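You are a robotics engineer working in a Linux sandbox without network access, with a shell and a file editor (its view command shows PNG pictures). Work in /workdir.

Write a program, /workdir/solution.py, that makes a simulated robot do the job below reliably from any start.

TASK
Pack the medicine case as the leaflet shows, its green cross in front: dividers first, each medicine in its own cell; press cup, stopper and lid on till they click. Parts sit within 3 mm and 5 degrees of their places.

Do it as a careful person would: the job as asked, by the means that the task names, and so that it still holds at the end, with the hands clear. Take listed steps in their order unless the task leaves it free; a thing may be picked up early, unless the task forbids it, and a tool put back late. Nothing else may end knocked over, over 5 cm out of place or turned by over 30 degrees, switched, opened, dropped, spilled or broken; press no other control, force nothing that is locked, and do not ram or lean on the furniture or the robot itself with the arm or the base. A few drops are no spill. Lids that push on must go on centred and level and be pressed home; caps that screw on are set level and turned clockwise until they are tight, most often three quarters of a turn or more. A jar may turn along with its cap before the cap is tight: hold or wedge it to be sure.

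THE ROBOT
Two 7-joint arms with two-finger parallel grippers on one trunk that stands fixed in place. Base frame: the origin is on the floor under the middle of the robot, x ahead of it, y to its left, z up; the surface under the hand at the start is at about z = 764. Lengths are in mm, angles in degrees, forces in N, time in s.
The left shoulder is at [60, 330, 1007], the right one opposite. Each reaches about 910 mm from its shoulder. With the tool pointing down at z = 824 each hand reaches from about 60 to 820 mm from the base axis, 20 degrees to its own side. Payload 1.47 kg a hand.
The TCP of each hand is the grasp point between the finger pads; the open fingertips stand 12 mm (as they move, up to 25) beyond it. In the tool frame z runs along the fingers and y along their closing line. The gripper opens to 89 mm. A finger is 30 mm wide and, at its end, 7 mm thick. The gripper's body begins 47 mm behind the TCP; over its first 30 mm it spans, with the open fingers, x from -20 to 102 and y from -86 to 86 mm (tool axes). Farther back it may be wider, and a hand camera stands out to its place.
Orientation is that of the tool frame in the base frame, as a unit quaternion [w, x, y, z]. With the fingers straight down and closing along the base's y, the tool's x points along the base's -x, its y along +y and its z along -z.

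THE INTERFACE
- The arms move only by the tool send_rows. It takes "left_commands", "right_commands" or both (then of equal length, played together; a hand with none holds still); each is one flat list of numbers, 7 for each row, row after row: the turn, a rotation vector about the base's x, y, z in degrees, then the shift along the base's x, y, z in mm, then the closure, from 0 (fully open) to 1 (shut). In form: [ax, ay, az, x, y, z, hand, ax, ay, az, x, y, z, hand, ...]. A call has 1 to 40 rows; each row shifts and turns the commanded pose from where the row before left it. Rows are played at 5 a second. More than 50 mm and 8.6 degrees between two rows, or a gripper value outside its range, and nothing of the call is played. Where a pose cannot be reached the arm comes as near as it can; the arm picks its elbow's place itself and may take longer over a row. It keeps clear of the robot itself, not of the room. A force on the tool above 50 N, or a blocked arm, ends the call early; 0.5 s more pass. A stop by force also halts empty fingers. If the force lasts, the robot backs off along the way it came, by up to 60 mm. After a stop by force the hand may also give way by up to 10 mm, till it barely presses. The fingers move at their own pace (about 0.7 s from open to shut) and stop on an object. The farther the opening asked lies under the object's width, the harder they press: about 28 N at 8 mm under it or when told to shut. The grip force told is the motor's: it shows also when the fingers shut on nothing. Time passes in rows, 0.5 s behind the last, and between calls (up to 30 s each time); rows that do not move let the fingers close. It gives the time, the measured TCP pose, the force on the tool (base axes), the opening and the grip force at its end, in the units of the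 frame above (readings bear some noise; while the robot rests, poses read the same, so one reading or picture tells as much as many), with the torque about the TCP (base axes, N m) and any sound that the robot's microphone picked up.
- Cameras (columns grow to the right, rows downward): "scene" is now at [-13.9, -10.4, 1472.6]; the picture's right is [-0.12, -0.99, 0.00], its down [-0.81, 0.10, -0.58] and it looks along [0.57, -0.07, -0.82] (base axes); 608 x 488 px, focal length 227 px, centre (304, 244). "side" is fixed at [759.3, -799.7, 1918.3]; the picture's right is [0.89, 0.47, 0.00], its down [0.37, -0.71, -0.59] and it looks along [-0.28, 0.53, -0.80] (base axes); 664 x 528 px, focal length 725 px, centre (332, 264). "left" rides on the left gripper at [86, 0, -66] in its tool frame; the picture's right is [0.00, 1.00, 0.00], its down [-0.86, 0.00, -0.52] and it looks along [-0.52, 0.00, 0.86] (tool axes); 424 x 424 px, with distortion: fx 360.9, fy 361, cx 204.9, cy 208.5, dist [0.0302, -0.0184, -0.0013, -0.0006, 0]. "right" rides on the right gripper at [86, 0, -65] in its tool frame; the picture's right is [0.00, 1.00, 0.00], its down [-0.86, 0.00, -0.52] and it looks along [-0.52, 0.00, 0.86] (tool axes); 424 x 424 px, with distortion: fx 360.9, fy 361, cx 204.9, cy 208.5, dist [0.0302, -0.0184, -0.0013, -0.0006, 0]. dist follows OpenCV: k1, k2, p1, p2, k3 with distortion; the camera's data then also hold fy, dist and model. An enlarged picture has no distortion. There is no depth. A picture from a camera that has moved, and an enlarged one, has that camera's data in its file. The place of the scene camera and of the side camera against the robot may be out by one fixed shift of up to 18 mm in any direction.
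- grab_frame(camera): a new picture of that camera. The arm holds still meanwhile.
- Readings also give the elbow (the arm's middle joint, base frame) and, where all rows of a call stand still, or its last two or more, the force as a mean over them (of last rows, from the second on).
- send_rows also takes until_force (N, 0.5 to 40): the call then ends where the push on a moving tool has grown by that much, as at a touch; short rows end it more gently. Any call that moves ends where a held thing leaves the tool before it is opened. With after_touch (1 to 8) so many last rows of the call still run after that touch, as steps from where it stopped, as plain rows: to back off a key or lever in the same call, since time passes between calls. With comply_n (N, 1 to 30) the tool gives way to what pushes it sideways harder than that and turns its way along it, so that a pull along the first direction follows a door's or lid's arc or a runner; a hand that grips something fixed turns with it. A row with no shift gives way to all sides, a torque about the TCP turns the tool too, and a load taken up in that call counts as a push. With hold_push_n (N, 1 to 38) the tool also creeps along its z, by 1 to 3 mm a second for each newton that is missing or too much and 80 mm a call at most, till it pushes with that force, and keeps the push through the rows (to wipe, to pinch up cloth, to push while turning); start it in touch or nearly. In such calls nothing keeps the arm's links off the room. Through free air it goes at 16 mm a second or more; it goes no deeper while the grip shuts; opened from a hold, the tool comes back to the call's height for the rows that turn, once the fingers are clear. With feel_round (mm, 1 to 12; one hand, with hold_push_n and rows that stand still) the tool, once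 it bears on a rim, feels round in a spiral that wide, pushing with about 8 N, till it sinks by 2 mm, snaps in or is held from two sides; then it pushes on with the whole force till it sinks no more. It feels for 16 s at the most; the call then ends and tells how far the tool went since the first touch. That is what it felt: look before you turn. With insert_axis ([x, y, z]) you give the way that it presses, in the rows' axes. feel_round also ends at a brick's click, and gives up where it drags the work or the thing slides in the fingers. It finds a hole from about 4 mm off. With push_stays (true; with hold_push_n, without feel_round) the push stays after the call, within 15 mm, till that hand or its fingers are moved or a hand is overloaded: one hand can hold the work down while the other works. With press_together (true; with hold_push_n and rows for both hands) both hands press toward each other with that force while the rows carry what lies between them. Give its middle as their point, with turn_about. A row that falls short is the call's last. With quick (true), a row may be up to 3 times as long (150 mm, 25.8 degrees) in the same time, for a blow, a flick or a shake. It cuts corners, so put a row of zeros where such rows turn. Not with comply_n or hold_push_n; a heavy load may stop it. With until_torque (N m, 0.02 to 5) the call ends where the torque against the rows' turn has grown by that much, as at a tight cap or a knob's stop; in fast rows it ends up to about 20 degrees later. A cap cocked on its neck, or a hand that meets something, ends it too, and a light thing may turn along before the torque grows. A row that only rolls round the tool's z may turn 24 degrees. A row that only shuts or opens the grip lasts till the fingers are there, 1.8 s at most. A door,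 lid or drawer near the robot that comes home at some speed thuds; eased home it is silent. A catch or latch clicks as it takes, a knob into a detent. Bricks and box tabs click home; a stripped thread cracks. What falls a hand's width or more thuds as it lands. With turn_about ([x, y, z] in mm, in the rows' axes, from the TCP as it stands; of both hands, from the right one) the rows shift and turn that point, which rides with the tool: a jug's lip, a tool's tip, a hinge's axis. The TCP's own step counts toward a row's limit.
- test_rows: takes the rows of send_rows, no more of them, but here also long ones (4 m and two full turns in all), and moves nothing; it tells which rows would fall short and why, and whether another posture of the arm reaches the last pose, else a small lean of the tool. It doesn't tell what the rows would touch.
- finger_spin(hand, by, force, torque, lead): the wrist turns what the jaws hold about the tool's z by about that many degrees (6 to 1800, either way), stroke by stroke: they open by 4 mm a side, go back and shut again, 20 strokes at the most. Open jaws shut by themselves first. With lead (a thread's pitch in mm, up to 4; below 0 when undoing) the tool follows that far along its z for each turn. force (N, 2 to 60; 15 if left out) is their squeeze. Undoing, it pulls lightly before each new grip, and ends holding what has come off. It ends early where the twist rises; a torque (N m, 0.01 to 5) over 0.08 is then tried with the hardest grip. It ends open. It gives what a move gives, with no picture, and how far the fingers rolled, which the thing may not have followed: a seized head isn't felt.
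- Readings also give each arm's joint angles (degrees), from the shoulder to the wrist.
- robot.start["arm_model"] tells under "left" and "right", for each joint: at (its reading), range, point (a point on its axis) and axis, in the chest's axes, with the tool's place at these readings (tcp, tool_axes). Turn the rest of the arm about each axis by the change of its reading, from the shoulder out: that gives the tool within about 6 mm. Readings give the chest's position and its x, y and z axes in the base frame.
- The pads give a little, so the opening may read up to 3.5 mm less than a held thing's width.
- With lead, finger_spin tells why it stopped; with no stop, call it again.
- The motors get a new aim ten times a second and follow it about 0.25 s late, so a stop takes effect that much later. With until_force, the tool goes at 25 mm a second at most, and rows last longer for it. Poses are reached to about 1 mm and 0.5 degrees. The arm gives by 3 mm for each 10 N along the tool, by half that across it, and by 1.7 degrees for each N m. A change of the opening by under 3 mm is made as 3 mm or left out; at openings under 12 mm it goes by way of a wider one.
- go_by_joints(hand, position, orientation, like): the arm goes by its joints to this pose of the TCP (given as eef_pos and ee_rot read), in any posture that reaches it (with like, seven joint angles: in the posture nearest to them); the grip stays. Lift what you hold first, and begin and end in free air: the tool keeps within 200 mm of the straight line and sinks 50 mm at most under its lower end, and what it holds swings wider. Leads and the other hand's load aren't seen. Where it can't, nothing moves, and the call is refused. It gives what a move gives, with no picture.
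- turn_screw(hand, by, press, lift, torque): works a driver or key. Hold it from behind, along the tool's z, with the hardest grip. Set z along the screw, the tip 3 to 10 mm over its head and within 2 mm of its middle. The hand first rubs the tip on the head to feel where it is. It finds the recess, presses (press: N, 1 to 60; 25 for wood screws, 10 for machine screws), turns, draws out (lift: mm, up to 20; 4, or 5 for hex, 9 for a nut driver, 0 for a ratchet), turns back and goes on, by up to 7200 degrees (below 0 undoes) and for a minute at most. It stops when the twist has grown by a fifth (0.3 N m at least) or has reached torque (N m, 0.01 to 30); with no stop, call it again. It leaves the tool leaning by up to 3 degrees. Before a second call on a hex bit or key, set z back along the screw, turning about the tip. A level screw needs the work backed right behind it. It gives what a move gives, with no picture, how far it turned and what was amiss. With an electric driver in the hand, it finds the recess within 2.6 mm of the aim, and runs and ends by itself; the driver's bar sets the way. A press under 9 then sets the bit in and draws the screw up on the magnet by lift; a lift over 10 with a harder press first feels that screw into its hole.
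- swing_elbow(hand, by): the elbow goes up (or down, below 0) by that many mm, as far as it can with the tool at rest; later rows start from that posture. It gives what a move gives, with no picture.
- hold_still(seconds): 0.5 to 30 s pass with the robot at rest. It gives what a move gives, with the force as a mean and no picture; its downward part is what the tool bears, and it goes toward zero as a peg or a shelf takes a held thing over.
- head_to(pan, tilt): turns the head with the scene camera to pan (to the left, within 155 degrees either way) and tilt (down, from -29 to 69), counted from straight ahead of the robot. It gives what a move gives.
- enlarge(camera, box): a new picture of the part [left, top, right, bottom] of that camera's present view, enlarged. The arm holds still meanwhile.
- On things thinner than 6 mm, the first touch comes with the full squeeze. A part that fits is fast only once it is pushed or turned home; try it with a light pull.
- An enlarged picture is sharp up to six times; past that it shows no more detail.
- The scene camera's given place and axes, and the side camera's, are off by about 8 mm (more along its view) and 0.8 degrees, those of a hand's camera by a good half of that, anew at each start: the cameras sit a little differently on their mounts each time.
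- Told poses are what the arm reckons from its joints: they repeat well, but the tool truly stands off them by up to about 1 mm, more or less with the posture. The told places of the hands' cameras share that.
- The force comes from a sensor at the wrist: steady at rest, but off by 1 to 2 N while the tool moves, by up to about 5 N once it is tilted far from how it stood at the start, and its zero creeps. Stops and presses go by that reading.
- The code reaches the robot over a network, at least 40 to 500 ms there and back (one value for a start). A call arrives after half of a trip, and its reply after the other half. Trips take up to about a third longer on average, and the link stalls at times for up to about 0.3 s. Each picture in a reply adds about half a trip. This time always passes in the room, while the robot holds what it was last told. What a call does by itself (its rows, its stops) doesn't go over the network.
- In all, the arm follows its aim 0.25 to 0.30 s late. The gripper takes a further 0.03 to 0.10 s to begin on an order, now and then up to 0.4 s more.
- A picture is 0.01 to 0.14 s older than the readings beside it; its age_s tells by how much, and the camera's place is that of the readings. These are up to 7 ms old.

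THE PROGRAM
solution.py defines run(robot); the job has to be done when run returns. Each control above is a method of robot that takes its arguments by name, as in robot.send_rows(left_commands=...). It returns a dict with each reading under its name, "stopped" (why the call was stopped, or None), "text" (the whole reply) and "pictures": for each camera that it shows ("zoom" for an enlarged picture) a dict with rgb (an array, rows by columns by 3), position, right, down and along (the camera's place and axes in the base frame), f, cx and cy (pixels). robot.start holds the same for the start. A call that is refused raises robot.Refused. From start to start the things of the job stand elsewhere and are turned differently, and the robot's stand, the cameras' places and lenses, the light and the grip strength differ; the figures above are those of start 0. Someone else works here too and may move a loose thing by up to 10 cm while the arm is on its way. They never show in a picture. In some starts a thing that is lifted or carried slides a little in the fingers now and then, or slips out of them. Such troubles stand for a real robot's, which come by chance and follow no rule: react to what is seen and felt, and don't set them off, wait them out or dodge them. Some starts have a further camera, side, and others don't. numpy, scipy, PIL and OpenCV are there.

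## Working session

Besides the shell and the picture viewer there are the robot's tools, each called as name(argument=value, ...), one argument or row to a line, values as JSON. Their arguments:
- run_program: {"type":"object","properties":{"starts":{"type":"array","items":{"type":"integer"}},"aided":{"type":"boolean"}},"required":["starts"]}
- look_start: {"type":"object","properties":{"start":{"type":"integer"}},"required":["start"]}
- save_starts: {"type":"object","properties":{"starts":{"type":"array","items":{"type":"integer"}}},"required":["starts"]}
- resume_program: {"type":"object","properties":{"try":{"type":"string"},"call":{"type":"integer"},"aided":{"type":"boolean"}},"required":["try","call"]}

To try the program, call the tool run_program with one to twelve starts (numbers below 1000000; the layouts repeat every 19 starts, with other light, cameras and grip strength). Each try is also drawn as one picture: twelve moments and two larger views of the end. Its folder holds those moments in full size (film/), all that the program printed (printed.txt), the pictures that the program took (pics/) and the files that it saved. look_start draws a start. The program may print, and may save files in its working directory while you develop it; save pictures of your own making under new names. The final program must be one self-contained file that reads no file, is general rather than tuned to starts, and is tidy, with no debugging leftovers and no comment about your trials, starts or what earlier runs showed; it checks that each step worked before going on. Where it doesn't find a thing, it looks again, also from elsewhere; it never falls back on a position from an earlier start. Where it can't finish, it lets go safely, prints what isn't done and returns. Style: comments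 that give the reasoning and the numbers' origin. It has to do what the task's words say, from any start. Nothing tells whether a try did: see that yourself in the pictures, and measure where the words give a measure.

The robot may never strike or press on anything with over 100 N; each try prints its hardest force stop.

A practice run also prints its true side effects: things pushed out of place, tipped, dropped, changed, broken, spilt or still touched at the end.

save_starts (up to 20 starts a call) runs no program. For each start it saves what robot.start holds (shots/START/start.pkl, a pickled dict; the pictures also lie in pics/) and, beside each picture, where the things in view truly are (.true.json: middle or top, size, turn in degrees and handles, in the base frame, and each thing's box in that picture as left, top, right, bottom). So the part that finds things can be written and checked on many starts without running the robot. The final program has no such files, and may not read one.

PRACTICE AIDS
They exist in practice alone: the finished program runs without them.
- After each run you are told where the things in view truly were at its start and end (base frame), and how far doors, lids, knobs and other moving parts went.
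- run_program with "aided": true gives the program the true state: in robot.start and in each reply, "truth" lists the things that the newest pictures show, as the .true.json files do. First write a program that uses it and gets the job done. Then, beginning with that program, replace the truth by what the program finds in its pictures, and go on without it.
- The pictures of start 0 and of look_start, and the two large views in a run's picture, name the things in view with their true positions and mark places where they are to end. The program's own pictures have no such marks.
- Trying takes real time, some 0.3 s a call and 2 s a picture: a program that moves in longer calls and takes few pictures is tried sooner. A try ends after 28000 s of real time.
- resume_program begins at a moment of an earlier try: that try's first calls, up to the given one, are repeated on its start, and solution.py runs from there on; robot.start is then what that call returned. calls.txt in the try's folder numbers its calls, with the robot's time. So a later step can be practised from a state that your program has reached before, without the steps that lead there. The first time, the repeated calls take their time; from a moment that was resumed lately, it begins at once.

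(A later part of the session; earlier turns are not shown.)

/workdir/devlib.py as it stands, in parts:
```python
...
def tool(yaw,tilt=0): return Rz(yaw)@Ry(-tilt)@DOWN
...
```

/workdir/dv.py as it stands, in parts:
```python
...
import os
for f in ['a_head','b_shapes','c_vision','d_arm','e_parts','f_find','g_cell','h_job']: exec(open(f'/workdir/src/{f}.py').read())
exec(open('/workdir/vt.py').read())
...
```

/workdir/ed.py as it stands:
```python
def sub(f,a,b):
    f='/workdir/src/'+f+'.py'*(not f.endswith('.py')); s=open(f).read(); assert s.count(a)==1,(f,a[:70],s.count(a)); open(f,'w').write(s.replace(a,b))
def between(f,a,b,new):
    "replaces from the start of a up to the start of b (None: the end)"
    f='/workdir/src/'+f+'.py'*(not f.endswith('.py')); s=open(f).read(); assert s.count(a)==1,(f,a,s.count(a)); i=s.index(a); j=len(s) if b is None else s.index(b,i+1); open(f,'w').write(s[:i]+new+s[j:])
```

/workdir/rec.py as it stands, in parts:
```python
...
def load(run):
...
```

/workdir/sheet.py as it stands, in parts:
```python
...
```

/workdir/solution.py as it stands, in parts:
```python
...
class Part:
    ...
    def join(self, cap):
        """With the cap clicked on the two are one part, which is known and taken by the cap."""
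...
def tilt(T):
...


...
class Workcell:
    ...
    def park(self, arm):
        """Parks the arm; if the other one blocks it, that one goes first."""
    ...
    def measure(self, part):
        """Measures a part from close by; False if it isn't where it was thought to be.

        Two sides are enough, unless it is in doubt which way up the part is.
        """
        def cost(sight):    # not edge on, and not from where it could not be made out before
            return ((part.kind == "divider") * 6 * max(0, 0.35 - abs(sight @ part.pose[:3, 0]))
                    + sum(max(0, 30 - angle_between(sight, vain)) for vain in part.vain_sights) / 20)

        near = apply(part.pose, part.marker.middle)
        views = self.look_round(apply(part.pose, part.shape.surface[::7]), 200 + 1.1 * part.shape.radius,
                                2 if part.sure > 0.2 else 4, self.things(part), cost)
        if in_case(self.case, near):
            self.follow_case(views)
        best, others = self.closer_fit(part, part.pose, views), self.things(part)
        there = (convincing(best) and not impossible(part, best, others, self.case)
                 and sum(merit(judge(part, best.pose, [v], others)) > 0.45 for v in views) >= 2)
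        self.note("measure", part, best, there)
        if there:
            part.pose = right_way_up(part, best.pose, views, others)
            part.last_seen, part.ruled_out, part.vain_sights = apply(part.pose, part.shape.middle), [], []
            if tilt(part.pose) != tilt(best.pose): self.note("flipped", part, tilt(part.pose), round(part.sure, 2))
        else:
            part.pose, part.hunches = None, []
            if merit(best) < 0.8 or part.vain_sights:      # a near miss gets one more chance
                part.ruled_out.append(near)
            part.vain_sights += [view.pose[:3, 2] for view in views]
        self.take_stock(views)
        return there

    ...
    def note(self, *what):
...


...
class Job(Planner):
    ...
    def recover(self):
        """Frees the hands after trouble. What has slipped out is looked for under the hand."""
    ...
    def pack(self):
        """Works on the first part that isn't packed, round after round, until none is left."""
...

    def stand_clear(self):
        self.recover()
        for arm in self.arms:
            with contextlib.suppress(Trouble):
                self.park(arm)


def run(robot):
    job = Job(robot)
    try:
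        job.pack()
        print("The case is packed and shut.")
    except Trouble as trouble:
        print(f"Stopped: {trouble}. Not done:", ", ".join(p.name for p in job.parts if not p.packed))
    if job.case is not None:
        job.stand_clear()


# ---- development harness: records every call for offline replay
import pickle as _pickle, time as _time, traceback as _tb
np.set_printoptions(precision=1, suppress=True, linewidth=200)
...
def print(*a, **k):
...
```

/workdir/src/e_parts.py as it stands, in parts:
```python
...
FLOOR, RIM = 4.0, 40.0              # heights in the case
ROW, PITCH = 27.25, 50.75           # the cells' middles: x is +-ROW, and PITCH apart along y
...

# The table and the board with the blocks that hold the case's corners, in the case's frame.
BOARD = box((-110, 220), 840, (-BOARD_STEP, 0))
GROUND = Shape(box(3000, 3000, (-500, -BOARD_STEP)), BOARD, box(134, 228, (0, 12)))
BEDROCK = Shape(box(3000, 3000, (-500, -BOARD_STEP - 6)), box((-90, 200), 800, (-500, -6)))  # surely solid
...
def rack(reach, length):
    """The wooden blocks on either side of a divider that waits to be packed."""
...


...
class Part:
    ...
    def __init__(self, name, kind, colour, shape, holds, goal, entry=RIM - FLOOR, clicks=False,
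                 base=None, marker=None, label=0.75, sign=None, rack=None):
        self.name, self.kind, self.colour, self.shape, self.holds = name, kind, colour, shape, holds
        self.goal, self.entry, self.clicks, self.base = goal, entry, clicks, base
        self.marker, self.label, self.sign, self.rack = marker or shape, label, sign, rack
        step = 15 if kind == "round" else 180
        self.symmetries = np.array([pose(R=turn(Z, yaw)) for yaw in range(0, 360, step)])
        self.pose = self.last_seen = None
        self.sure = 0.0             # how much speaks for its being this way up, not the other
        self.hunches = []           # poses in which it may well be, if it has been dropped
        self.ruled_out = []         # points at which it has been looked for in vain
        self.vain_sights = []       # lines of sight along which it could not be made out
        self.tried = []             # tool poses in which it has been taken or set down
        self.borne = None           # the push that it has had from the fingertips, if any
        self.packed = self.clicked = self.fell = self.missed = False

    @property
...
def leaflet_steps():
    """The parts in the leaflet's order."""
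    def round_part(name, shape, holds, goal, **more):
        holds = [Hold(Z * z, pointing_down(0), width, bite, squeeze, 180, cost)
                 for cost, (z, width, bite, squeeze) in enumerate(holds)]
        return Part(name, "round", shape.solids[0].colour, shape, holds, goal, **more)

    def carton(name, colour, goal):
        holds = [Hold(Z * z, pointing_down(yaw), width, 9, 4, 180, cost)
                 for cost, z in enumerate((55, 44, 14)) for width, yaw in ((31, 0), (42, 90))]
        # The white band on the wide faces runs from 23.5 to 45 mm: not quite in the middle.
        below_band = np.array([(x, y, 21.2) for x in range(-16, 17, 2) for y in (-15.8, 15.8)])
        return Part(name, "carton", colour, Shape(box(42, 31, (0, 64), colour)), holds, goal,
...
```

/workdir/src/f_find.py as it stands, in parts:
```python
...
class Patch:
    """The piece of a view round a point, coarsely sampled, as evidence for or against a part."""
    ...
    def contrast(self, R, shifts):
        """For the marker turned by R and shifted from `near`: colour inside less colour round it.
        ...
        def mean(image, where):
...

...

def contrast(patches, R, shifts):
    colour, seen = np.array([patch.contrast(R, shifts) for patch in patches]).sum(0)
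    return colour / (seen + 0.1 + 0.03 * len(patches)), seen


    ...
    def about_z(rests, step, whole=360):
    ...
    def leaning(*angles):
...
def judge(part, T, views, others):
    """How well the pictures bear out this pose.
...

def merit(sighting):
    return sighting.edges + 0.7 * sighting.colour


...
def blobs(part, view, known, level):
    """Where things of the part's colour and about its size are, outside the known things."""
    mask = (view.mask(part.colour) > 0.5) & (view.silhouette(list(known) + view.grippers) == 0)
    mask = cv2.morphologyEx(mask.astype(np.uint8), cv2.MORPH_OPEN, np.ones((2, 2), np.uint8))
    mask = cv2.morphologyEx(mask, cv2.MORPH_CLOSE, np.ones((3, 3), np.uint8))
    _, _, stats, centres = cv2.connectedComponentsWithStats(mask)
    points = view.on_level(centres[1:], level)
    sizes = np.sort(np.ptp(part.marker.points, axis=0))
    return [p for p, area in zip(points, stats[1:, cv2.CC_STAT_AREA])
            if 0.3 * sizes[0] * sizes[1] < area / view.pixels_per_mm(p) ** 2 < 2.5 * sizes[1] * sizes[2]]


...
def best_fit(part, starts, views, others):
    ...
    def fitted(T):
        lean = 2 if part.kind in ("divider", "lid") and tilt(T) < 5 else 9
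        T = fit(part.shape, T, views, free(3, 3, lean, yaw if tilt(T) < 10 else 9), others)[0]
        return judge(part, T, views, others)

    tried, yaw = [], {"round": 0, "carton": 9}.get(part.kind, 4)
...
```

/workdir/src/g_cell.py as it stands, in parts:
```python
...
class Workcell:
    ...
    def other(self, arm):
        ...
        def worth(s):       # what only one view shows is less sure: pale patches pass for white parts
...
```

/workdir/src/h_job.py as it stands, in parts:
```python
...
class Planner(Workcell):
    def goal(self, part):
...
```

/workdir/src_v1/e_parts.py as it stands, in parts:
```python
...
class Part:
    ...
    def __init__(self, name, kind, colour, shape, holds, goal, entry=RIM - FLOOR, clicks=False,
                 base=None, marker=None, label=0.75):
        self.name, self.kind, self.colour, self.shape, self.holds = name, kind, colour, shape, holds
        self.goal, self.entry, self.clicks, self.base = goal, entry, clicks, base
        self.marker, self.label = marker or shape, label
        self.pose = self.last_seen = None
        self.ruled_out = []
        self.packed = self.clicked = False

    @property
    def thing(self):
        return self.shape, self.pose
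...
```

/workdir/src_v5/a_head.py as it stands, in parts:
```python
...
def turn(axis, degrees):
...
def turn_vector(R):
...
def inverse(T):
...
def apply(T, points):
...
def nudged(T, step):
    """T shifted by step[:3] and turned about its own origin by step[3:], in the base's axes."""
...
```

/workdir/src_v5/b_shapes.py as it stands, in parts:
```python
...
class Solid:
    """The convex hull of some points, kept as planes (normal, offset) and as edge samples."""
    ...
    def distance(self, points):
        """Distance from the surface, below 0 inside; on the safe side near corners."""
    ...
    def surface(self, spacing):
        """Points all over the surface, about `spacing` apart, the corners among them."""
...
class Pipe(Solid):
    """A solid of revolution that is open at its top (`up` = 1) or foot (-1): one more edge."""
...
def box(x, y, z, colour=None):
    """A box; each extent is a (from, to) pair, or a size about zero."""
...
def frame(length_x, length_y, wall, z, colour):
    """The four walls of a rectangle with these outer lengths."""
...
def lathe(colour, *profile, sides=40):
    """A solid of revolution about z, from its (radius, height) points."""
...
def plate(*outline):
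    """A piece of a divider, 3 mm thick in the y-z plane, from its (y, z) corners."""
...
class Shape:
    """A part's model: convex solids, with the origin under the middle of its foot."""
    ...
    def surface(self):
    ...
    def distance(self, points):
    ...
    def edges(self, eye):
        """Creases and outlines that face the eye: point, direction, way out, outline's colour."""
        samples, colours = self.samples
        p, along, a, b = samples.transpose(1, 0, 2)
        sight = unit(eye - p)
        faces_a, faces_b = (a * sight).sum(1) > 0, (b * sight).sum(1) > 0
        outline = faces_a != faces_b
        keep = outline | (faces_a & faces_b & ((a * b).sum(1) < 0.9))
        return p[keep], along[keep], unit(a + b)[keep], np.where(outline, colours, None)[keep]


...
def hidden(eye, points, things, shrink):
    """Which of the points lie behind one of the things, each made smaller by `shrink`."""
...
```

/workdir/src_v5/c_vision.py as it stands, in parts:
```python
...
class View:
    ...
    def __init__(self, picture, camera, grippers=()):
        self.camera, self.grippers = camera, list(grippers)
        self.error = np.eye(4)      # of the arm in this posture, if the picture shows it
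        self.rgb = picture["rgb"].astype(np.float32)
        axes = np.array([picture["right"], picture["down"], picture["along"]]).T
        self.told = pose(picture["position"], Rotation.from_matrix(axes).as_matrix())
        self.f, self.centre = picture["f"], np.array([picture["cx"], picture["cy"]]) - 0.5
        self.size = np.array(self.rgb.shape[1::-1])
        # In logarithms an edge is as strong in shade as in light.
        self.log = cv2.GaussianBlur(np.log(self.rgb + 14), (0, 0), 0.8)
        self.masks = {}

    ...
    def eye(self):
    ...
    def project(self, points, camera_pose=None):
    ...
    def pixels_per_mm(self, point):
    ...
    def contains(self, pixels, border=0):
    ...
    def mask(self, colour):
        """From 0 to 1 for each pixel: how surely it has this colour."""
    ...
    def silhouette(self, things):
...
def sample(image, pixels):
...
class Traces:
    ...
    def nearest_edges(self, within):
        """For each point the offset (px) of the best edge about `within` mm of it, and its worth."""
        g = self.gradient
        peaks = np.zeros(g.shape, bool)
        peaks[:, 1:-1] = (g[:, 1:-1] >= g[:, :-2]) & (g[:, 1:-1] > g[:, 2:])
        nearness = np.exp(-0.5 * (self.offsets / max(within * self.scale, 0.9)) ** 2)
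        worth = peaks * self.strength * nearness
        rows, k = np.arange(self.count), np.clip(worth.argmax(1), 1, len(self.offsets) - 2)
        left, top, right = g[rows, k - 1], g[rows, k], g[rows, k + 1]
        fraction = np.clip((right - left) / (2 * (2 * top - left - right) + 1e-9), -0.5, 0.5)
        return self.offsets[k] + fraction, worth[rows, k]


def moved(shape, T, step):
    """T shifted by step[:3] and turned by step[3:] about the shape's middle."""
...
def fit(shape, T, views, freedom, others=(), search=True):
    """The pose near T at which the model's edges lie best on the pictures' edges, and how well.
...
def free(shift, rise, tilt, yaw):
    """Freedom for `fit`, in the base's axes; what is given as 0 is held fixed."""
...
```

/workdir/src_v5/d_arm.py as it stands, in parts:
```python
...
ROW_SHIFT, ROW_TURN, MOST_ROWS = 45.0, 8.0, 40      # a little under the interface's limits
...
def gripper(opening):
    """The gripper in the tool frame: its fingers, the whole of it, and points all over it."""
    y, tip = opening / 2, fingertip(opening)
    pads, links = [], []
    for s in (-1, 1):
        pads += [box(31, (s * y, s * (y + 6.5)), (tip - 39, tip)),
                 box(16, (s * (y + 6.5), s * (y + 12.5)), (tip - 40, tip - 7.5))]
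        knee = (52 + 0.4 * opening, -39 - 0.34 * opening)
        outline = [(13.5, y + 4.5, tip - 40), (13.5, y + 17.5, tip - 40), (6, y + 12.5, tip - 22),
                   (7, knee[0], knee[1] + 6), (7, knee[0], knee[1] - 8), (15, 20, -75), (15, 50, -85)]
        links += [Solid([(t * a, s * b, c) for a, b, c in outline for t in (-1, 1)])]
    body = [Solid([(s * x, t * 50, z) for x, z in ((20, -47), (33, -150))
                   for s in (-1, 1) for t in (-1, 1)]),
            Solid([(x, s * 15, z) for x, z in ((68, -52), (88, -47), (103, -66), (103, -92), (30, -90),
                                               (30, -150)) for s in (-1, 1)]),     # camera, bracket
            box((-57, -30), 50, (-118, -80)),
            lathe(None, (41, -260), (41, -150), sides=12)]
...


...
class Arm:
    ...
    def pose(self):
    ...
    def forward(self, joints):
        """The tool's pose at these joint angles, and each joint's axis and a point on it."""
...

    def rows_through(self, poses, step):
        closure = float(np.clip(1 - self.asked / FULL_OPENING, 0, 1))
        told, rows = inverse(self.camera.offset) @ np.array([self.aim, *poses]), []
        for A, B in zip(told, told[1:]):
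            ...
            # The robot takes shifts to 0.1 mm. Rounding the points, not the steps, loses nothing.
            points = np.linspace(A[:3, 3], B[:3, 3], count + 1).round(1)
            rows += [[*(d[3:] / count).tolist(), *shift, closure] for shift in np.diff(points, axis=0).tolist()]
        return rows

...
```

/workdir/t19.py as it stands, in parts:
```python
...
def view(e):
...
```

```bash
cd /workdir; cat > /tmp/e4.py <<'E'
exec(open('/workdir/ed.py').read())
sub('g_cell','''            if tilt(part.pose) != tilt(best.pose): self.note("flipped", part, tilt(part.pose), round(part.sure, 2))
''','''            self.note("way up", part, tilt(part.pose), round(part.sure, 2))
''')
between('h_job','    def stand_clear',None,'''    def stand_clear(self):
        """Sets down whatever is still held, and takes both hands away."""
        with contextlib.suppress(Trouble):
            self.recover()
        for arm in self.arms:
            with contextlib.suppress(Trouble):
                self.park(arm)


def run(robot):
    job = Job(robot)
    try:
        job.pack()
    except Exception as error:      # whatever went wrong, the hands have to let go safely
        print(f"Stopped: {error}")
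    if job.case is not None:
        job.stand_clear()
    left = [part.name for part in job.parts if not part.packed]
    print("Not done: " + ", ".join(left) if left else "The case is packed and shut.")
''')
E
python3 /tmp/e4.py; cat > final.py <<'E'
# builds the tidy solution.py: the sources without their development notes
import ast, glob, re, sys
src=''.join(open(f).read() for f in sorted(glob.glob('/workdir/src/[a-h]_*.py')))
lines=src.split('\n'); drop=set()
for n in ast.walk(ast.parse(src)):
    if isinstance(n,ast.Expr) and isinstance(n.value,ast.Call) and getattr(n.value.func,'attr','')=='note': drop|=set(range(n.lineno-1,n.end_lineno))
    if isinstance(n,ast.FunctionDef) and n.name=='note': drop|=set(range(n.lineno-2,n.end_lineno))
out='\n'.join(l for i,l in enumerate(lines) if i not in drop)
assert 'note(' not in out
compile(out,'solution.py','exec'); open(sys.argv[1] if len(sys.argv)>1 else '/workdir/solution.py','w').write(out)
print(out.count('\n'),'lines')
E
python3 final.py /tmp/s.py; awk 'length>104{print FILENAME":"FNR": "length}' src/[a-h]*.py | wc -l;  awk 'length>100' /tmp/s.py | wc -l; awk 'length>100{print FNR": "$0}' /tmp/s.py; python3 -m pyflakes /tmp/s.py 2>&1 | head
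```

```text
2216 lines
40
91
141:         around = np.linspace(0, 2 * math.pi, round(2 * math.pi * self.bore / spacing), endpoint=False)
172:     return Solid([(r * math.cos(a), r * math.sin(a), z) for r, z in profile for a in around], colour)
401:         """For each point the offset (px) of the best edge about `within` mm of it, and its worth."""
428:     span = np.linalg.norm(freedom[:3], axis=0) + np.linalg.norm(freedom[3:], axis=0) * shape.radius / 80
470:         T = moved(shape, T, freedom @ np.linalg.lstsq(np.vstack(A), np.concatenate(b), rcond=None)[0])
493:         seen.append((t.local, t.pixels + offset[:, None] * t.normals, t.normals, np.sqrt(worth) * 0.7))
494:     scale = np.array([[30, 30, 30, 0.1, 0.1, 3]] + [[4, 4, 4, 0.5, 0.5, 0.5], [1, 1, 1, 0, 0, 0]] * len(cameras)
502:             camera.seat, camera.offset = nudged(np.eye(4), next(steps)), nudged(np.eye(4), next(steps))
541:                    (7, knee[0], knee[1] + 6), (7, knee[0], knee[1] - 8), (15, 20, -75), (15, 50, -85)]
545:             Solid([(x, s * 15, z) for x, z in ((68, -52), (88, -47), (103, -66), (103, -92), (30, -90),
655:                 x = T[:3, 0] - T[:3, 2] * (T[:3, 0] @ tool[:3, 2]) / max(T[:3, 2] @ tool[:3, 2], 0.3)
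684:         return [(self.forward(q)[0], q) for q in np.linspace(start, end, count + 1)[1:-1]] + [(T, end)]
691:             count = max(1, math.ceil(max(np.linalg.norm(d[:3]) / step, np.linalg.norm(d[3:]) / ROW_TURN)))
694:             rows += [[*(d[3:] / count).tolist(), *shift, closure] for shift in np.diff(points, axis=0).tolist()]
699:         why = reply["stopped"] or next((text for key, text in reply.items() if "out of reach" in key), "")
721:         The force reads wrong while the tool moves, so a stop counts only if a slower try meets it too.
756: BEDROCK = Shape(box(3000, 3000, (-500, -BOARD_STEP - 6)), box((-90, 200), 800, (-500, -6)))  # surely solid
757: CASE = Shape(box(112, 206, (0.7, 4.7), "white"), *frame(112, 206, 3, (4.7, RIM), "white"), spacing=4)
759: LEAFLET = Shape(Solid([(x, y, z) for x, z in ((-96.5, 0), (55, 262), (96.5, 0)) for y in (-210, 210)],
771:     *[plate((2 * s, 0), (49.5 * s, 0), (52.5 * s, 3), (52.5 * s, 17), (2 * s, 17)) for s in (-1, 1)])
798:     (1) or bluish (-1), and would be white if it were turned over. `goal` is its place in the case's frame, or
837:         below = [Solid(s.points, s.colour) for s in self.shape.solids if s.low[2] < cap.goal[2, 3] - 1]
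847:     """The middle of a cell's floor: row 1 is the back row, -1 the front; column 0 is on the left."""
873:     tube = round_part("tablet tube", Shape(Pipe(lathe("orange", (16.7, 0), (18, 1.4), (18, 58)), 15.8, 1)),
888:                   pose([0, (k - 1) * PITCH, FLOOR], turn(Z, 90)), rack(22.5, 80)) for k in range(3)],
928:         behind = hidden(view.eye, points, list(others) + view.grippers, -1).reshape(coarse.shape[:2])
932:         self.seen = (view.contains(pixels) & ~behind) * (1 - sample(np.float32(view.silhouette(alike)), pixels))
934:         self.own = np.maximum(self.colour, part.label * sample(view.mask("white"), pixels) * self.seen)
944:         ring = cv2.dilate(inside, np.ones((3, 3), np.uint8), iterations=round(4 / self.grain)) - inside
949:             return cv2.matchTemplate(image, where / np.float32(max(where.sum(), 1)), cv2.TM_CCORR)[v, u]
978:         return about_z(level + [turn(X, 90), turn(Y, 90)] + leaning(18, *[40, 65] * part.fell), 18, 180)
995:     patches = [Patch(v, part, middle, 1, others) for v in views if v.contains(v.project(middle), -99)]
1022:     patches = [Patch(view, part, near, 1.3 * reach + 8 + 0.6 * np.ptp(levels), others) for view in views]
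1030:         scores = contrast(patches, R, shifts)[0] - 0.001 * (grid[:, 2] - case[2, 3])    # things fall
1032:         found.append((scores.max() + 0.08 * plain, pose(near + shifts[scores.argmax()] - middle, R)))
1045:             if 0.3 * sizes[0] * sizes[1] < area / view.pixels_per_mm(p) ** 2 < 2.5 * sizes[1] * sizes[2]]
1056:     return min(np.linalg.norm(turn_vector(A[:3, :3] @ turn(Z, yaw) @ B[:3, :3].T)) for yaw in (0, 180))
1085:         straight = judge(part, fit(part.shape, T, views, free(3, 3, 0, yaw / 2), others)[0], views, others)
1105:                 red, _, blue = np.log(sample(view.rgb + 9, view.project(twins)) / view.camera.white).T
1106:                 behind = hidden(view.eye, np.vstack(twins), [(part.shape, T), *others, *view.grippers], 0)
1125:         return np.mean(np.any([solid.distance(apply(inverse(at), points)) < -depth for shape, at in others
1126:                                for solid in shape.solids if colour in (None, solid.colour)] or [[0]], axis=0))
1144: WORK_AREA = box((-200, 340), (-600, 490), (-100, 200))      # the board, and as far as a part may roll
1198:                 + [part.thing for part in self.parts if part.pose is not None and part not in without])
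1206:         """How near the arm at T comes to the obstacles; with its load, unless `opening` is given."""
1219:             return min(CLEAR, *(room - 1.5 + 0.06 * np.linalg.norm(T[:3, 3] - end) for end, room in ends))
1237:             way, change = arm.way(arm.reading("joint angles"), end, T), end - arm.reading("joint angles")
1247:         """Ways to the goal, as key poses: straight, then ever higher, then by the arm's own side."""
1263:         """Takes the arm to the goal through free air; if it is to be `alone`, parks the other first."""
1316:                                 + 4 * hidden(middle - sight * distance, points, screens, 0).mean(), T))
1354:             sample(v.mask("green"), v.project(apply(self.case @ front, CROSS))[None]).mean() for v in views))
1358:         for pan, box_ in ((0, [130, 120, 480, 400]), (20, [100, 90, 510, 420]), (-20, [100, 90, 510, 420])):
1377:         """The leaflet's stand is the one tall thing near the parts; it faces the robot from behind."""
1393:                 if joints is not None and self.room(arm, T, joints, self.obstacles(), enough=50) >= 50:
1440:         def worth(s):       # what only one view shows is less sure: pale patches pass for white parts
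1465:         part.sure = 9 if tilt(part.pose) < 30 and not part.fell else 0    # nobody stands it on its head
1503:             self.furniture = [t for t in self.furniture if t[0] is not part.rack] + [(part.rack, part.pose)]
1526:             return self.adopt(part, max(found, key=lambda s: merit(s) - np.linalg.norm(s.pose[:3, 3] - last) / 900))
1535:             return cost(sight) + sum(max(0, 50 - angle_between(sight, v.pose[:3, 2])) for v in views) / 10
1553:                     + sum(max(0, 30 - angle_between(sight, vain)) for vain in part.vain_sights) / 20)
1556:         views = self.look_round(apply(part.pose, part.shape.surface[::7]), 200 + 1.1 * part.shape.radius,
1565:             part.last_seen, part.ruled_out, part.vain_sights = apply(part.pose, part.shape.middle), [], []
1688:             least = floor + [0 if goal is None else lean_cost(alike(part, goal) @ w[3]).min() for w in ways]
1696:                         put = self.stance(arm, part, goal, hold, grip, obstacles, bound - cost, lift=100)
1711:         spots = [apply(self.case, [x, y, 0]) for x in range(-70, 190, 35) for y in range(-375, 380, 50)]
1715:         """Plans that bring the part to its place, or else into a better pose for that, best first."""
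1734:             handier = [resting(part, part.pose[:3, :3], spot) for spot in self.free_spots(part, handy)[:8]
1741:         """Where one hand shall offer its part to the other: its pose, and the other's hold and grip."""
1747:             grips += [(put.cost + hold.cost, hold, g) for g in part.symmetries @ grip if put and all(
1755:             offer = pose(spot + Z * height, pointing_down(taker.side * 90 + yaw, lean) @ turn(Z, roll))
1758:                 options.append((cost + k + height / 60 + angle_between(tool[:3, 2], giver.side * Y - Z) / 10,
1765:                     and all(self.room(arm, T, j, obstacles, enough=25) >= 25 for (arm, T), j in zip(poses, joints))
1766:                     and self.room(taker, far, joints[3], [giver.body(joints[0])], FULL_OPENING, 25) >= 25):
1785:         """Goes in from where the hand hovers and closes the fingers; backs out if that goes wrong."""
1800:         """Takes the part and lifts it; False if it is the lid, and turns out to be fast on the case."""
1807:         seen = judge(part, fit(part.shape, part.pose, [view], free(3, 0.5, 0, 1), others)[0], [view], others)
1815:         if part.kind == "lid" and self.is_home(part, slack=5) and arm.move(shifted(tool, Z * 8), step=1, touch=4.5):
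1835:             at = fit(part.shape, at, [self.picture(taker)], free(1.5, 1.5, 0.5, 0.5), self.things())[0]
1851:         points = np.vstack([apply(shifted(goal, Z * z), part.shape.surface[::7]) for z in (part.entry, 80)])
1877:             return judge(part, fit(part.shape, tool @ in_hand, views, freedom, others)[0], views, others)
1884:                 start = nudged(pivot, np.array([x, 0, z, 0, swing, 0])) @ inverse(pivot) @ arm.in_hand
1907:         """Lowers the held part by feel, till it is less than `enough` above `tool` or gets no farther.
1914:             arm.move(*[shifted(tool, Z * z) for z in range(5, -6, -1) if z < left], step=2.5, touch=touch)
1924:         put = self.stance(arm, part, goal, arm.hold, inverse(arm.in_hand), self.obstacles(), lift=100)
1959:             part.clicked = part.clicks and self.link.clicks > clicks    # it may come as the fingers open
1971:         """Pushes harder and harder, till a click, `most` N or the height `lowest`; returns the push.
1995:             for R in sorted(turns, key=lambda R: np.linalg.norm(turn_vector(R @ arm.aim[:3, :3].T))):
1997:                 postures = [arm.posture(T, margin=0.6) for T in tools + [shifted(tools[0], Z * rise)]]
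2023:         near = 4.5 if part.kind == "divider" or part.clicks else min(NEAR_ENOUGH + 0.1 * len(part.tried), 2.7)
2054:         """Sets the held part down by feel, as it is held: on a free spot if there is a way to one."""
2109:         plan = next(self.plans(part, part.pose, spots[:14], self.arms_by_distance(part.last_seen)), None)
python3.13: No module named pyflakes
```

```bash
cd /workdir; rm -rf src_v5; cp -r src src_v5; python3 final.py /tmp/before.py; cat rec.py | head -30; cat > replay.py <<'E'
# feeds a program the replies of a recorded run, and prints a digest of each call that it makes
import sys, pickle, hashlib, json, cv2, numpy as np, time
d=pickle.load(open(sys.argv[2]+'/rec.pkl','rb')); out=open(sys.argv[3],'w')
class End(BaseException): pass
class R:
    class Refused(Exception): pass
    start=d['start']; i=0
    def __getattr__(s,name):
        def f(**kw):
            out.write('%d %s %s\n'%(s.i,name,hashlib.md5(json.dumps(kw,sort_keys=True,default=float).encode()).hexdigest()[:8])); out.flush()
            # skip over hops that the record has more or less of
            while s.i<len(d['log']) and d['log'][s.i]['call']!=name:
                if name=='enlarge': s.i+=1
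                else: break
            if s.i>=len(d['log']): raise End
            e=d['log'][s.i]
            if e['call']=='enlarge' and name!='enlarge':
                return dict({k:v for k,v in e['reply'].items() if k not in('pictures','heard')},stopped=None)
            s.i+=1
            if 'refused' in e: raise s.Refused(e['refused'])
            r=dict(e['reply']); r['pictures']={c:dict(p,rgb=cv2.imdecode(p['rgb'],cv2.IMREAD_COLOR)) for c,p in r.get('pictures',{}).items()}
            return r
        return f
g={}; exec(open(sys.argv[1]).read(),g); r=R(); t0=time.time()
try: g['run'](r)
except End: pass
print('replayed',r.i,'of',len(d['log']),'in %.0f s'%(time.time()-t0))
E
grep -c . runs/018*/printed.txt; (OMP_NUM_THREADS=1 python3 replay.py /tmp/before.py runs/018_start82 /tmp/r82a.txt & OMP_NUM_THREADS=1 python3 replay.py /tmp/before.py runs/019_start111 /tmp/r111a.txt; wait)
```

```text
2216 lines
import pickle,cv2,numpy as np,glob,sys
from sheet import sheet
def load(run):
    if not run.startswith(('runs/','/')): run=glob.glob('/workdir/runs/%s*'%run)[0]
    d=pickle.load(open(run+'/rec.pkl','rb'))
    for e in d['log']:
        for p in e.get('reply',{}).get('pictures',{}).values(): p['rgb']=cv2.imdecode(p['rgb'],1)
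    return d
def pics(d):
    read=dict(d['start']); out=[]
    for i,e in enumerate(d['log']):
        r=e.get('reply',{}); read.update(r)
        for c,p in r.get('pictures',{}).items(): out.append(dict(i=i+1,tag=e['tag'],cam=e['kw']['camera'],pic=p,read=dict(read),truth=r.get('truth')))
    return out
if __name__=='__main__':
    P=pics(load(sys.argv[1])); sel=eval('list(range(len(P)))[%s]'%sys.argv[2]) if ':' in sys.argv[2] else eval('['+sys.argv[2]+']')
    ims=[]
    for k in sel:
        e=P[k]; im=e['pic']['rgb'][:,:,::-1].copy()
        if im.shape[1]>424: im=cv2.resize(im,(424,int(424*im.shape[0]/im.shape[1])),interpolation=cv2.INTER_AREA)
        cv2.putText(im,f"{k} c{e['i']} {e['cam'][0]} {e['tag']}",(3,18),0,0.65,(0,255,255),2); ims.append(im)
    sheet(ims,int(sys.argv[3]),'v/a.png',float(sys.argv[4]) if len(sys.argv)>4 else None)
runs/018_start77/printed.txt:2
runs/018_start79/printed.txt:18
runs/018_start81/printed.txt:3
runs/018_start82/printed.txt:3
runs/018_start83/printed.txt:3
runs/018_start85/printed.txt:3
runs/018_start86/printed.txt:3
runs/018_start88/printed.txt:2
runs/018_start90/printed.txt:2
runs/018_start92/printed.txt:5
runs/018_start93/printed.txt:3
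runs/018_start95/printed.txt:5
tablet tube: the tablet tube is not where it was
The case is packed and shut.
replayed 627 of 627 in 186 s
tablet tube: the tablet tube is not to be seen in the fingers
gauze: the gauze could not be measured
replayed 727 of 727 in 282 s
```

```bash
cd /workdir; cat > /tmp/e5.py <<'E'
exec(open('/workdir/ed.py').read())
# ---- shapes
sub('b_shapes','''        around = np.linspace(0, 2 * math.pi, round(2 * math.pi * self.bore / spacing), endpoint=False)
''','''        count = round(2 * math.pi * self.bore / spacing)
        around = np.linspace(0, 2 * math.pi, count, endpoint=False)
''')
sub('b_shapes','''    return Solid([(r * math.cos(a), r * math.sin(a), z) for r, z in profile for a in around], colour)
''','''    points = [(r * math.cos(a), r * math.sin(a), z) for r, z in profile for a in around]
    return Solid(points, colour)
''')
sub('b_shapes','''        keep = outline | (faces_a & faces_b & ((a * b).sum(1) < 0.9))
''','''        keep = outline | (faces_a & faces_b & ((a * b).sum(1) < 0.9))   # creases over 25 degrees
''')
# ---- vision
sub('c_vision','''        # In logarithms an edge is as strong in shade as in light.
''','''        # In logarithms an edge is as strong in shade as in light; the 14 keeps dark grain down.
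''')
sub('c_vision','''        """For each point the offset (px) of the best edge about `within` mm of it, and its worth."""
''','''        """For each point: the offset (px) of the best edge `within` mm or so, and its worth."""
''')
sub('c_vision','''        left, top, right = g[rows, k - 1], g[rows, k], g[rows, k + 1]
''','''        left, top, right = g[rows, k - 1], g[rows, k], g[rows, k + 1]       # a parabola's peak
''')
sub('c_vision','''    span = np.linalg.norm(freedom[:3], axis=0) + np.linalg.norm(freedom[3:], axis=0) * shape.radius / 80
''','''    shifts, turns = np.linalg.norm(freedom.reshape(2, 3, -1), axis=1)
    span = shifts + turns * shape.radius / 80       # a degree moves an edge by about radius / 80
''')
sub('c_vision','''        T = moved(shape, T, freedom @ np.linalg.lstsq(np.vstack(A), np.concatenate(b), rcond=None)[0])
''','''        best = np.linalg.lstsq(np.vstack(A), np.concatenate(b), rcond=None)[0]
        T = moved(shape, T, freedom @ best)
''')
sub('c_vision','''        seen.append((t.local, t.pixels + offset[:, None] * t.normals, t.normals, np.sqrt(worth) * 0.7))
    scale = np.array([[30, 30, 30, 0.1, 0.1, 3]] + [[4, 4, 4, 0.5, 0.5, 0.5], [1, 1, 1, 0, 0, 0]] * len(cameras)
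''','''        pixels = t.pixels + offset[:, None] * t.normals
        seen.append((t.local, pixels, t.normals, np.sqrt(worth) * 0.7))
    scale = np.array([[30, 30, 30, 0.1, 0.1, 3]]
                     + [[4, 4, 4, 0.5, 0.5, 0.5], [1, 1, 1, 0, 0, 0]] * len(cameras)
''')
sub('c_vision','''            camera.seat, camera.offset = nudged(np.eye(4), next(steps)), nudged(np.eye(4), next(steps))
''','''            camera.seat = nudged(np.eye(4), next(steps))
            camera.offset = nudged(np.eye(4), next(steps))
''')
# ---- arm
sub('d_arm','''    """The gripper in the tool frame: its fingers, the whole of it, and points all over it."""
''','''    """The gripper in the tool frame: its fingers, the whole of it, and points all over it.

    The sizes are the interface's, filled in from pictures of one hand taken by the other.
    """
''')
sub('d_arm','''        knee = (52 + 0.4 * opening, -39 - 0.34 * opening)
        outline = [(13.5, y + 4.5, tip - 40), (13.5, y + 17.5, tip - 40), (6, y + 12.5, tip - 22),
                   (7, knee[0], knee[1] + 6), (7, knee[0], knee[1] - 8), (15, 20, -75), (15, 50, -85)]
''','''        knee_y, knee_z = 52 + 0.4 * opening, -39 - 0.34 * opening
        outline = [(13.5, y + 4.5, tip - 40), (13.5, y + 17.5, tip - 40), (6, y + 12.5, tip - 22),
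                   (7, knee_y, knee_z + 6), (7, knee_y, knee_z - 8), (15, 20, -75), (15, 50, -85)]
''')
sub('d_arm','''    body = [Solid([(s * x, t * 50, z)''','''    camera = [(68, -52), (88, -47), (103, -66), (103, -92), (30, -90), (30, -150)]
    body = [Solid([(s * x, t * 50, z)''')
sub('d_arm','''            Solid([(x, s * 15, z) for x, z in ((68, -52), (88, -47), (103, -66), (103, -92), (30, -90),
                                               (30, -150)) for s in (-1, 1)]),     # camera, bracket
''','''            Solid([(x, s * 15, z) for x, z in camera for s in (-1, 1)]),
''')
sub('d_arm','''                x = T[:3, 0] - T[:3, 2] * (T[:3, 0] @ tool[:3, 2]) / max(T[:3, 2] @ tool[:3, 2], 0.3)
''','''                z = tool[:3, 2]
                x = T[:3, 0] - T[:3, 2] * (T[:3, 0] @ z) / max(T[:3, 2] @ z, 0.3)
''')
sub('d_arm','''        return [(self.forward(q)[0], q) for q in np.linspace(start, end, count + 1)[1:-1]] + [(T, end)]
''','''        between = np.linspace(start, end, count + 1)[1:-1]
        return [(self.forward(joints)[0], joints) for joints in between] + [(T, end)]
''')
sub('d_arm','''    def rows_through(self, poses, step):
''','''    def rows_through(self, poses, step):
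        """Rows that lead straight from the aim through the poses, `step` mm at a time at most."""
''')
sub('d_arm','''            count = max(1, math.ceil(max(np.linalg.norm(d[:3]) / step, np.linalg.norm(d[3:]) / ROW_TURN)))
''','''            length, angle = np.linalg.norm(d[:3]), np.linalg.norm(d[3:])
            count = max(1, math.ceil(max(length / step, angle / ROW_TURN)))
''')
sub('d_arm','''            points = np.linspace(A[:3, 3], B[:3, 3], count + 1).round(1)
            rows += [[*(d[3:] / count).tolist(), *shift, closure] for shift in np.diff(points, axis=0).tolist()]
''','''            shifts = np.diff(np.linspace(A[:3, 3], B[:3, 3], count + 1).round(1), axis=0)
            rows += [[*(d[3:] / count).tolist(), *shift, closure] for shift in shifts.tolist()]
''')
sub('d_arm','''        why = reply["stopped"] or next((text for key, text in reply.items() if "out of reach" in key), "")
''','''        fell_short = [text for key, text in reply.items() if "out of reach" in key]
        why = reply["stopped"] or next(iter(fell_short), "")
''')
sub('d_arm','''        The force reads wrong while the tool moves, so a stop counts only if a slower try meets it too.
''','''        The force reads up to 5 N wrong while the tool moves, so a stop counts only if a slower
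        try meets it too.
''')
# ---- parts
sub('e_parts','''# The table and the board with the blocks that hold the case's corners, in the case's frame.
''','''# The table and the board with the blocks that hold the case's corners, in the case's frame.
# BEDROCK is what of them is surely solid, even if they are judged some mm wrong.
''')
sub('e_parts','''(-500, -6)))  # surely solid
CASE = Shape(box(112, 206, (0.7, 4.7), "white"), *frame(112, 206, 3, (4.7, RIM), "white"), spacing=4)
CROSS = box((-56.1, -56), 16, (12, 28)).surface(2)
LEAFLET = Shape(Solid([(x, y, z) for x, z in ((-96.5, 0), (55, 262), (96.5, 0)) for y in (-210, 210)],
                      "white"), spacing=8)
''','''(-500, -6)))
CASE = Shape(box(112, 206, (0.7, 4.7), "white"), *frame(112, 206, 3, (4.7, RIM), "white"),
             spacing=4)
CROSS = box((-56.1, -56), 16, (12, 28)).surface(2)
LEAFLET = Shape(Solid([(x, y, z) for x, z in ((-96.5, 0), (55, 262), (96.5, 0))
                       for y in (-210, 210)], "white"), spacing=8)
''')
sub('e_parts','''    *[plate((2 * s, 0), (49.5 * s, 0), (52.5 * s, 3), (52.5 * s, 17), (2 * s, 17)) for s in (-1, 1)])
''','''    *[plate((2 * s, 0), (49.5 * s, 0), (52.5 * s, 3), (52.5 * s, 17), (2 * s, 17))
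      for s in (-1, 1)])
''')
sub('e_parts','''    (1) or bluish (-1), and would be white if it were turned over. `goal` is its place in the case's frame, or
    in that of the part `base`, and `entry` how far above that place it first can touch anything.
''','''    (1) or bluish (-1), and would be white if it were turned over. `goal` is its place in the
    case's frame, or in that of the part `base`, and `entry` how far above that place it first can
    touch anything.
''')
sub('e_parts','''        self.packed = self.clicked = self.fell = self.missed = False
''','''        self.packed = self.clicked = False
        self.fell = False           # it has slipped out, so it may lie any way up, on anything
        self.missed = False         # it has been searched for in vain, ahead of its turn
''')
sub('e_parts','''        below = [Solid(s.points, s.colour) for s in self.shape.solids if s.low[2] < cap.goal[2, 3] - 1]
''','''        below = [Solid(s.points, s.colour) for s in self.shape.solids
                 if s.low[2] < cap.goal[2, 3] - 1]
''')
sub('e_parts','''    """The middle of a cell's floor: row 1 is the back row, -1 the front; column 0 is on the left."""
''','''    """The middle of a cell's floor; row 1 is at the back, -1 in front, column 0 on the left."""
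''')
sub('e_parts','''    """The parts in the leaflet's order."""
    def round_part(name, shape, holds, goal, **more):
''','''    """The parts in the leaflet's order."""
    def round_part(name, shape, holds, goal, **more):
        """Each hold is given as (height, width, bite, squeeze); the earlier ones are preferred."""
''')
sub('e_parts','''    tube = round_part("tablet tube", Shape(Pipe(lathe("orange", (16.7, 0), (18, 1.4), (18, 58)), 15.8, 1)),
''','''    tube = round_part("tablet tube",
                      Shape(Pipe(lathe("orange", (16.7, 0), (18, 1.4), (18, 58)), 15.8, 1)),
''')
sub('e_parts','''                  pose([0, (k - 1) * PITCH, FLOOR], turn(Z, 90)), rack(22.5, 80)) for k in range(3)],
''','''                  pose([0, (k - 1) * PITCH, FLOOR], turn(Z, 90)), rack(22.5, 80))
          for k in range(3)],
''')
# ---- finding
sub('f_find','''        behind = hidden(view.eye, points, list(others) + view.grippers, -1).reshape(coarse.shape[:2])
        behind = behind.repeat(2, 0).repeat(2, 1)[:len(steps), :len(steps)]
''','''        behind = hidden(view.eye, points, list(others) + view.grippers, -1)
        behind = behind.reshape(coarse.shape[:2]).repeat(2, 0).repeat(2, 1)
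        in_sight = view.contains(pixels) & ~behind[:len(steps), :len(steps)]
''')
sub('f_find','''        self.seen = (view.contains(pixels) & ~behind) * (1 - sample(np.float32(view.silhouette(alike)), pixels))
''','''        self.seen = in_sight * (1 - sample(np.float32(view.silhouette(alike)), pixels))
''')
sub('f_find','''        self.own = np.maximum(self.colour, part.label * sample(view.mask("white"), pixels) * self.seen)
''','''        label = part.label * sample(view.mask("white"), pixels) * self.seen
        self.own = np.maximum(self.colour, label)
''')
sub('f_find','''        ring = cv2.dilate(inside, np.ones((3, 3), np.uint8), iterations=round(4 / self.grain)) - inside
''','''        grown = cv2.dilate(inside, np.ones((3, 3), np.uint8), iterations=round(4 / self.grain))
        ring = grown - inside
''')
sub('f_find','''            return cv2.matchTemplate(image, where / np.float32(max(where.sum(), 1)), cv2.TM_CCORR)[v, u]
''','''            kernel = where / np.float32(max(where.sum(), 1))
            return cv2.matchTemplate(image, kernel, cv2.TM_CCORR)[v, u]
''')
sub('f_find','''def contrast(patches, R, shifts):
''','''def contrast(patches, R, shifts):
    """The patches' mean contrast, drawn toward zero where little is in sight, and their weight."""
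''')
sub('f_find','''        return about_z(level + [turn(X, 90), turn(Y, 90)] + leaning(18, *[40, 65] * part.fell), 18, 180)
''','''        lying = [turn(X, 90), turn(Y, 90)]
        return about_z(level + lying + leaning(18, *[40, 65] * part.fell), 18, 180)
''')
sub('f_find','''    patches = [Patch(v, part, middle, 1, others) for v in views if v.contains(v.project(middle), -99)]
''','''    patches = [Patch(view, part, middle, 1, others) for view in views
               if view.contains(view.project(middle), -99)]
''')
sub('f_find','''def merit(sighting):
''','''def merit(sighting):
    """About 1.2 for a part that is there, and under 0.7 where there is none."""
''')
sub('f_find','''    patches = [Patch(view, part, near, 1.3 * reach + 8 + 0.6 * np.ptp(levels), others) for view in views]
''','''    farthest = 1.3 * reach + 8 + 0.6 * np.ptp(levels)       # as a slanting view shows the shifts
    patches = [Patch(view, part, near, farthest, others) for view in views]
''')
sub('f_find','''        scores = contrast(patches, R, shifts)[0] - 0.001 * (grid[:, 2] - case[2, 3])    # things fall
        plain = np.abs(R[2]).max() > 0.999      # standing or lying flat is likelier than leaning
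        found.append((scores.max() + 0.08 * plain, pose(near + shifts[scores.argmax()] - middle, R)))
''','''        # Low down is likelier than high up, and standing or lying flat likelier than leaning.
        scores = contrast(patches, R, shifts)[0] - 0.001 * (grid[:, 2] - case[2, 3])
        plain, k = np.abs(R[2]).max() > 0.999, scores.argmax()
        found.append((scores[k] + 0.08 * plain, pose(near + shifts[k] - middle, R)))
''')
sub('f_find','''    sizes = np.sort(np.ptp(part.marker.points, axis=0))
    return [p for p, area in zip(points, stats[1:, cv2.CC_STAT_AREA])
            if 0.3 * sizes[0] * sizes[1] < area / view.pixels_per_mm(p) ** 2 < 2.5 * sizes[1] * sizes[2]]
''','''    small, medium, large = np.sort(np.ptp(part.marker.points, axis=0))
    return [p for p, area in zip(points, stats[1:, cv2.CC_STAT_AREA])
            if 0.3 * small * medium < area / view.pixels_per_mm(p) ** 2 < 2.5 * medium * large]
''')
sub('f_find','''    return min(np.linalg.norm(turn_vector(A[:3, :3] @ turn(Z, yaw) @ B[:3, :3].T)) for yaw in (0, 180))
''','''    return min(np.linalg.norm(turn_vector(A[:3, :3] @ turn(Z, yaw) @ B[:3, :3].T))
               for yaw in (0, 180))
''')
sub('f_find','''        straight = judge(part, fit(part.shape, T, views, free(3, 3, 0, yaw / 2), others)[0], views, others)
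''','''        straight = refit(part, T, views, free(3, 3, 0, yaw / 2), others)
''')
sub('f_find','''        T = fit(part.shape, T, views, free(3, 3, lean, yaw if tilt(T) < 10 else 9), others)[0]
        return judge(part, T, views, others)
''','''        return refit(part, T, views, free(3, 3, lean, yaw if tilt(T) < 10 else 9), others)
''')
sub('f_find','''def merit(sighting):
''','''def refit(part, T, views, freedom, others):
    return judge(part, fit(part.shape, T, views, freedom, others)[0], views, others)


def merit(sighting):
''')
sub('f_find','''                red, _, blue = np.log(sample(view.rgb + 9, view.project(twins)) / view.camera.white).T
                behind = hidden(view.eye, np.vstack(twins), [(part.shape, T), *others, *view.grippers], 0)
                in_sight = (view.contains(view.project(twins)) & ~behind.reshape(2, -1)).all(0)
''','''                pixels, screens = view.project(twins), [(part.shape, T), *others, *view.grippers]
                red, _, blue = np.log(sample(view.rgb + 9, pixels) / view.camera.white).T
                behind = hidden(view.eye, np.vstack(twins), screens, 0)
                in_sight = (view.contains(pixels) & ~behind.reshape(2, -1)).all(0)
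''')
sub('f_find','''        return np.mean(np.any([solid.distance(apply(inverse(at), points)) < -depth for shape, at in others
                               for solid in shape.solids if colour in (None, solid.colour)] or [[0]], axis=0))
''','''        """The share of the part's surface that lies so deep in other solids (of this colour)."""
        deep = [solid.distance(apply(inverse(at), points)) < -depth for shape, at in others
                for solid in shape.solids if colour in (None, solid.colour)]
        return np.any(deep, axis=0).mean() if deep else 0.0
''')
E
python3 /tmp/e5.py; grep -n "pictures\|photo" /workdir/src/d_arm.py | head; ls runs | head -30
```

```text
23:    The sizes are the interface's, filled in from pictures of one hand taken by the other.
002_start2
003_start3
004_start4
005_start13
006_start11
007_start12
008_start13
009_start13
010_start13
011_start20
012_start19
012_start24
012_start25
012_start26
012_start28
012_start29
012_start33
012_start34
012_start35
012_start36
013_start2
014_start21
014_start22
015_start38
015_start39
015_start41
015_start42
015_start43
015_start44
015_start45
```

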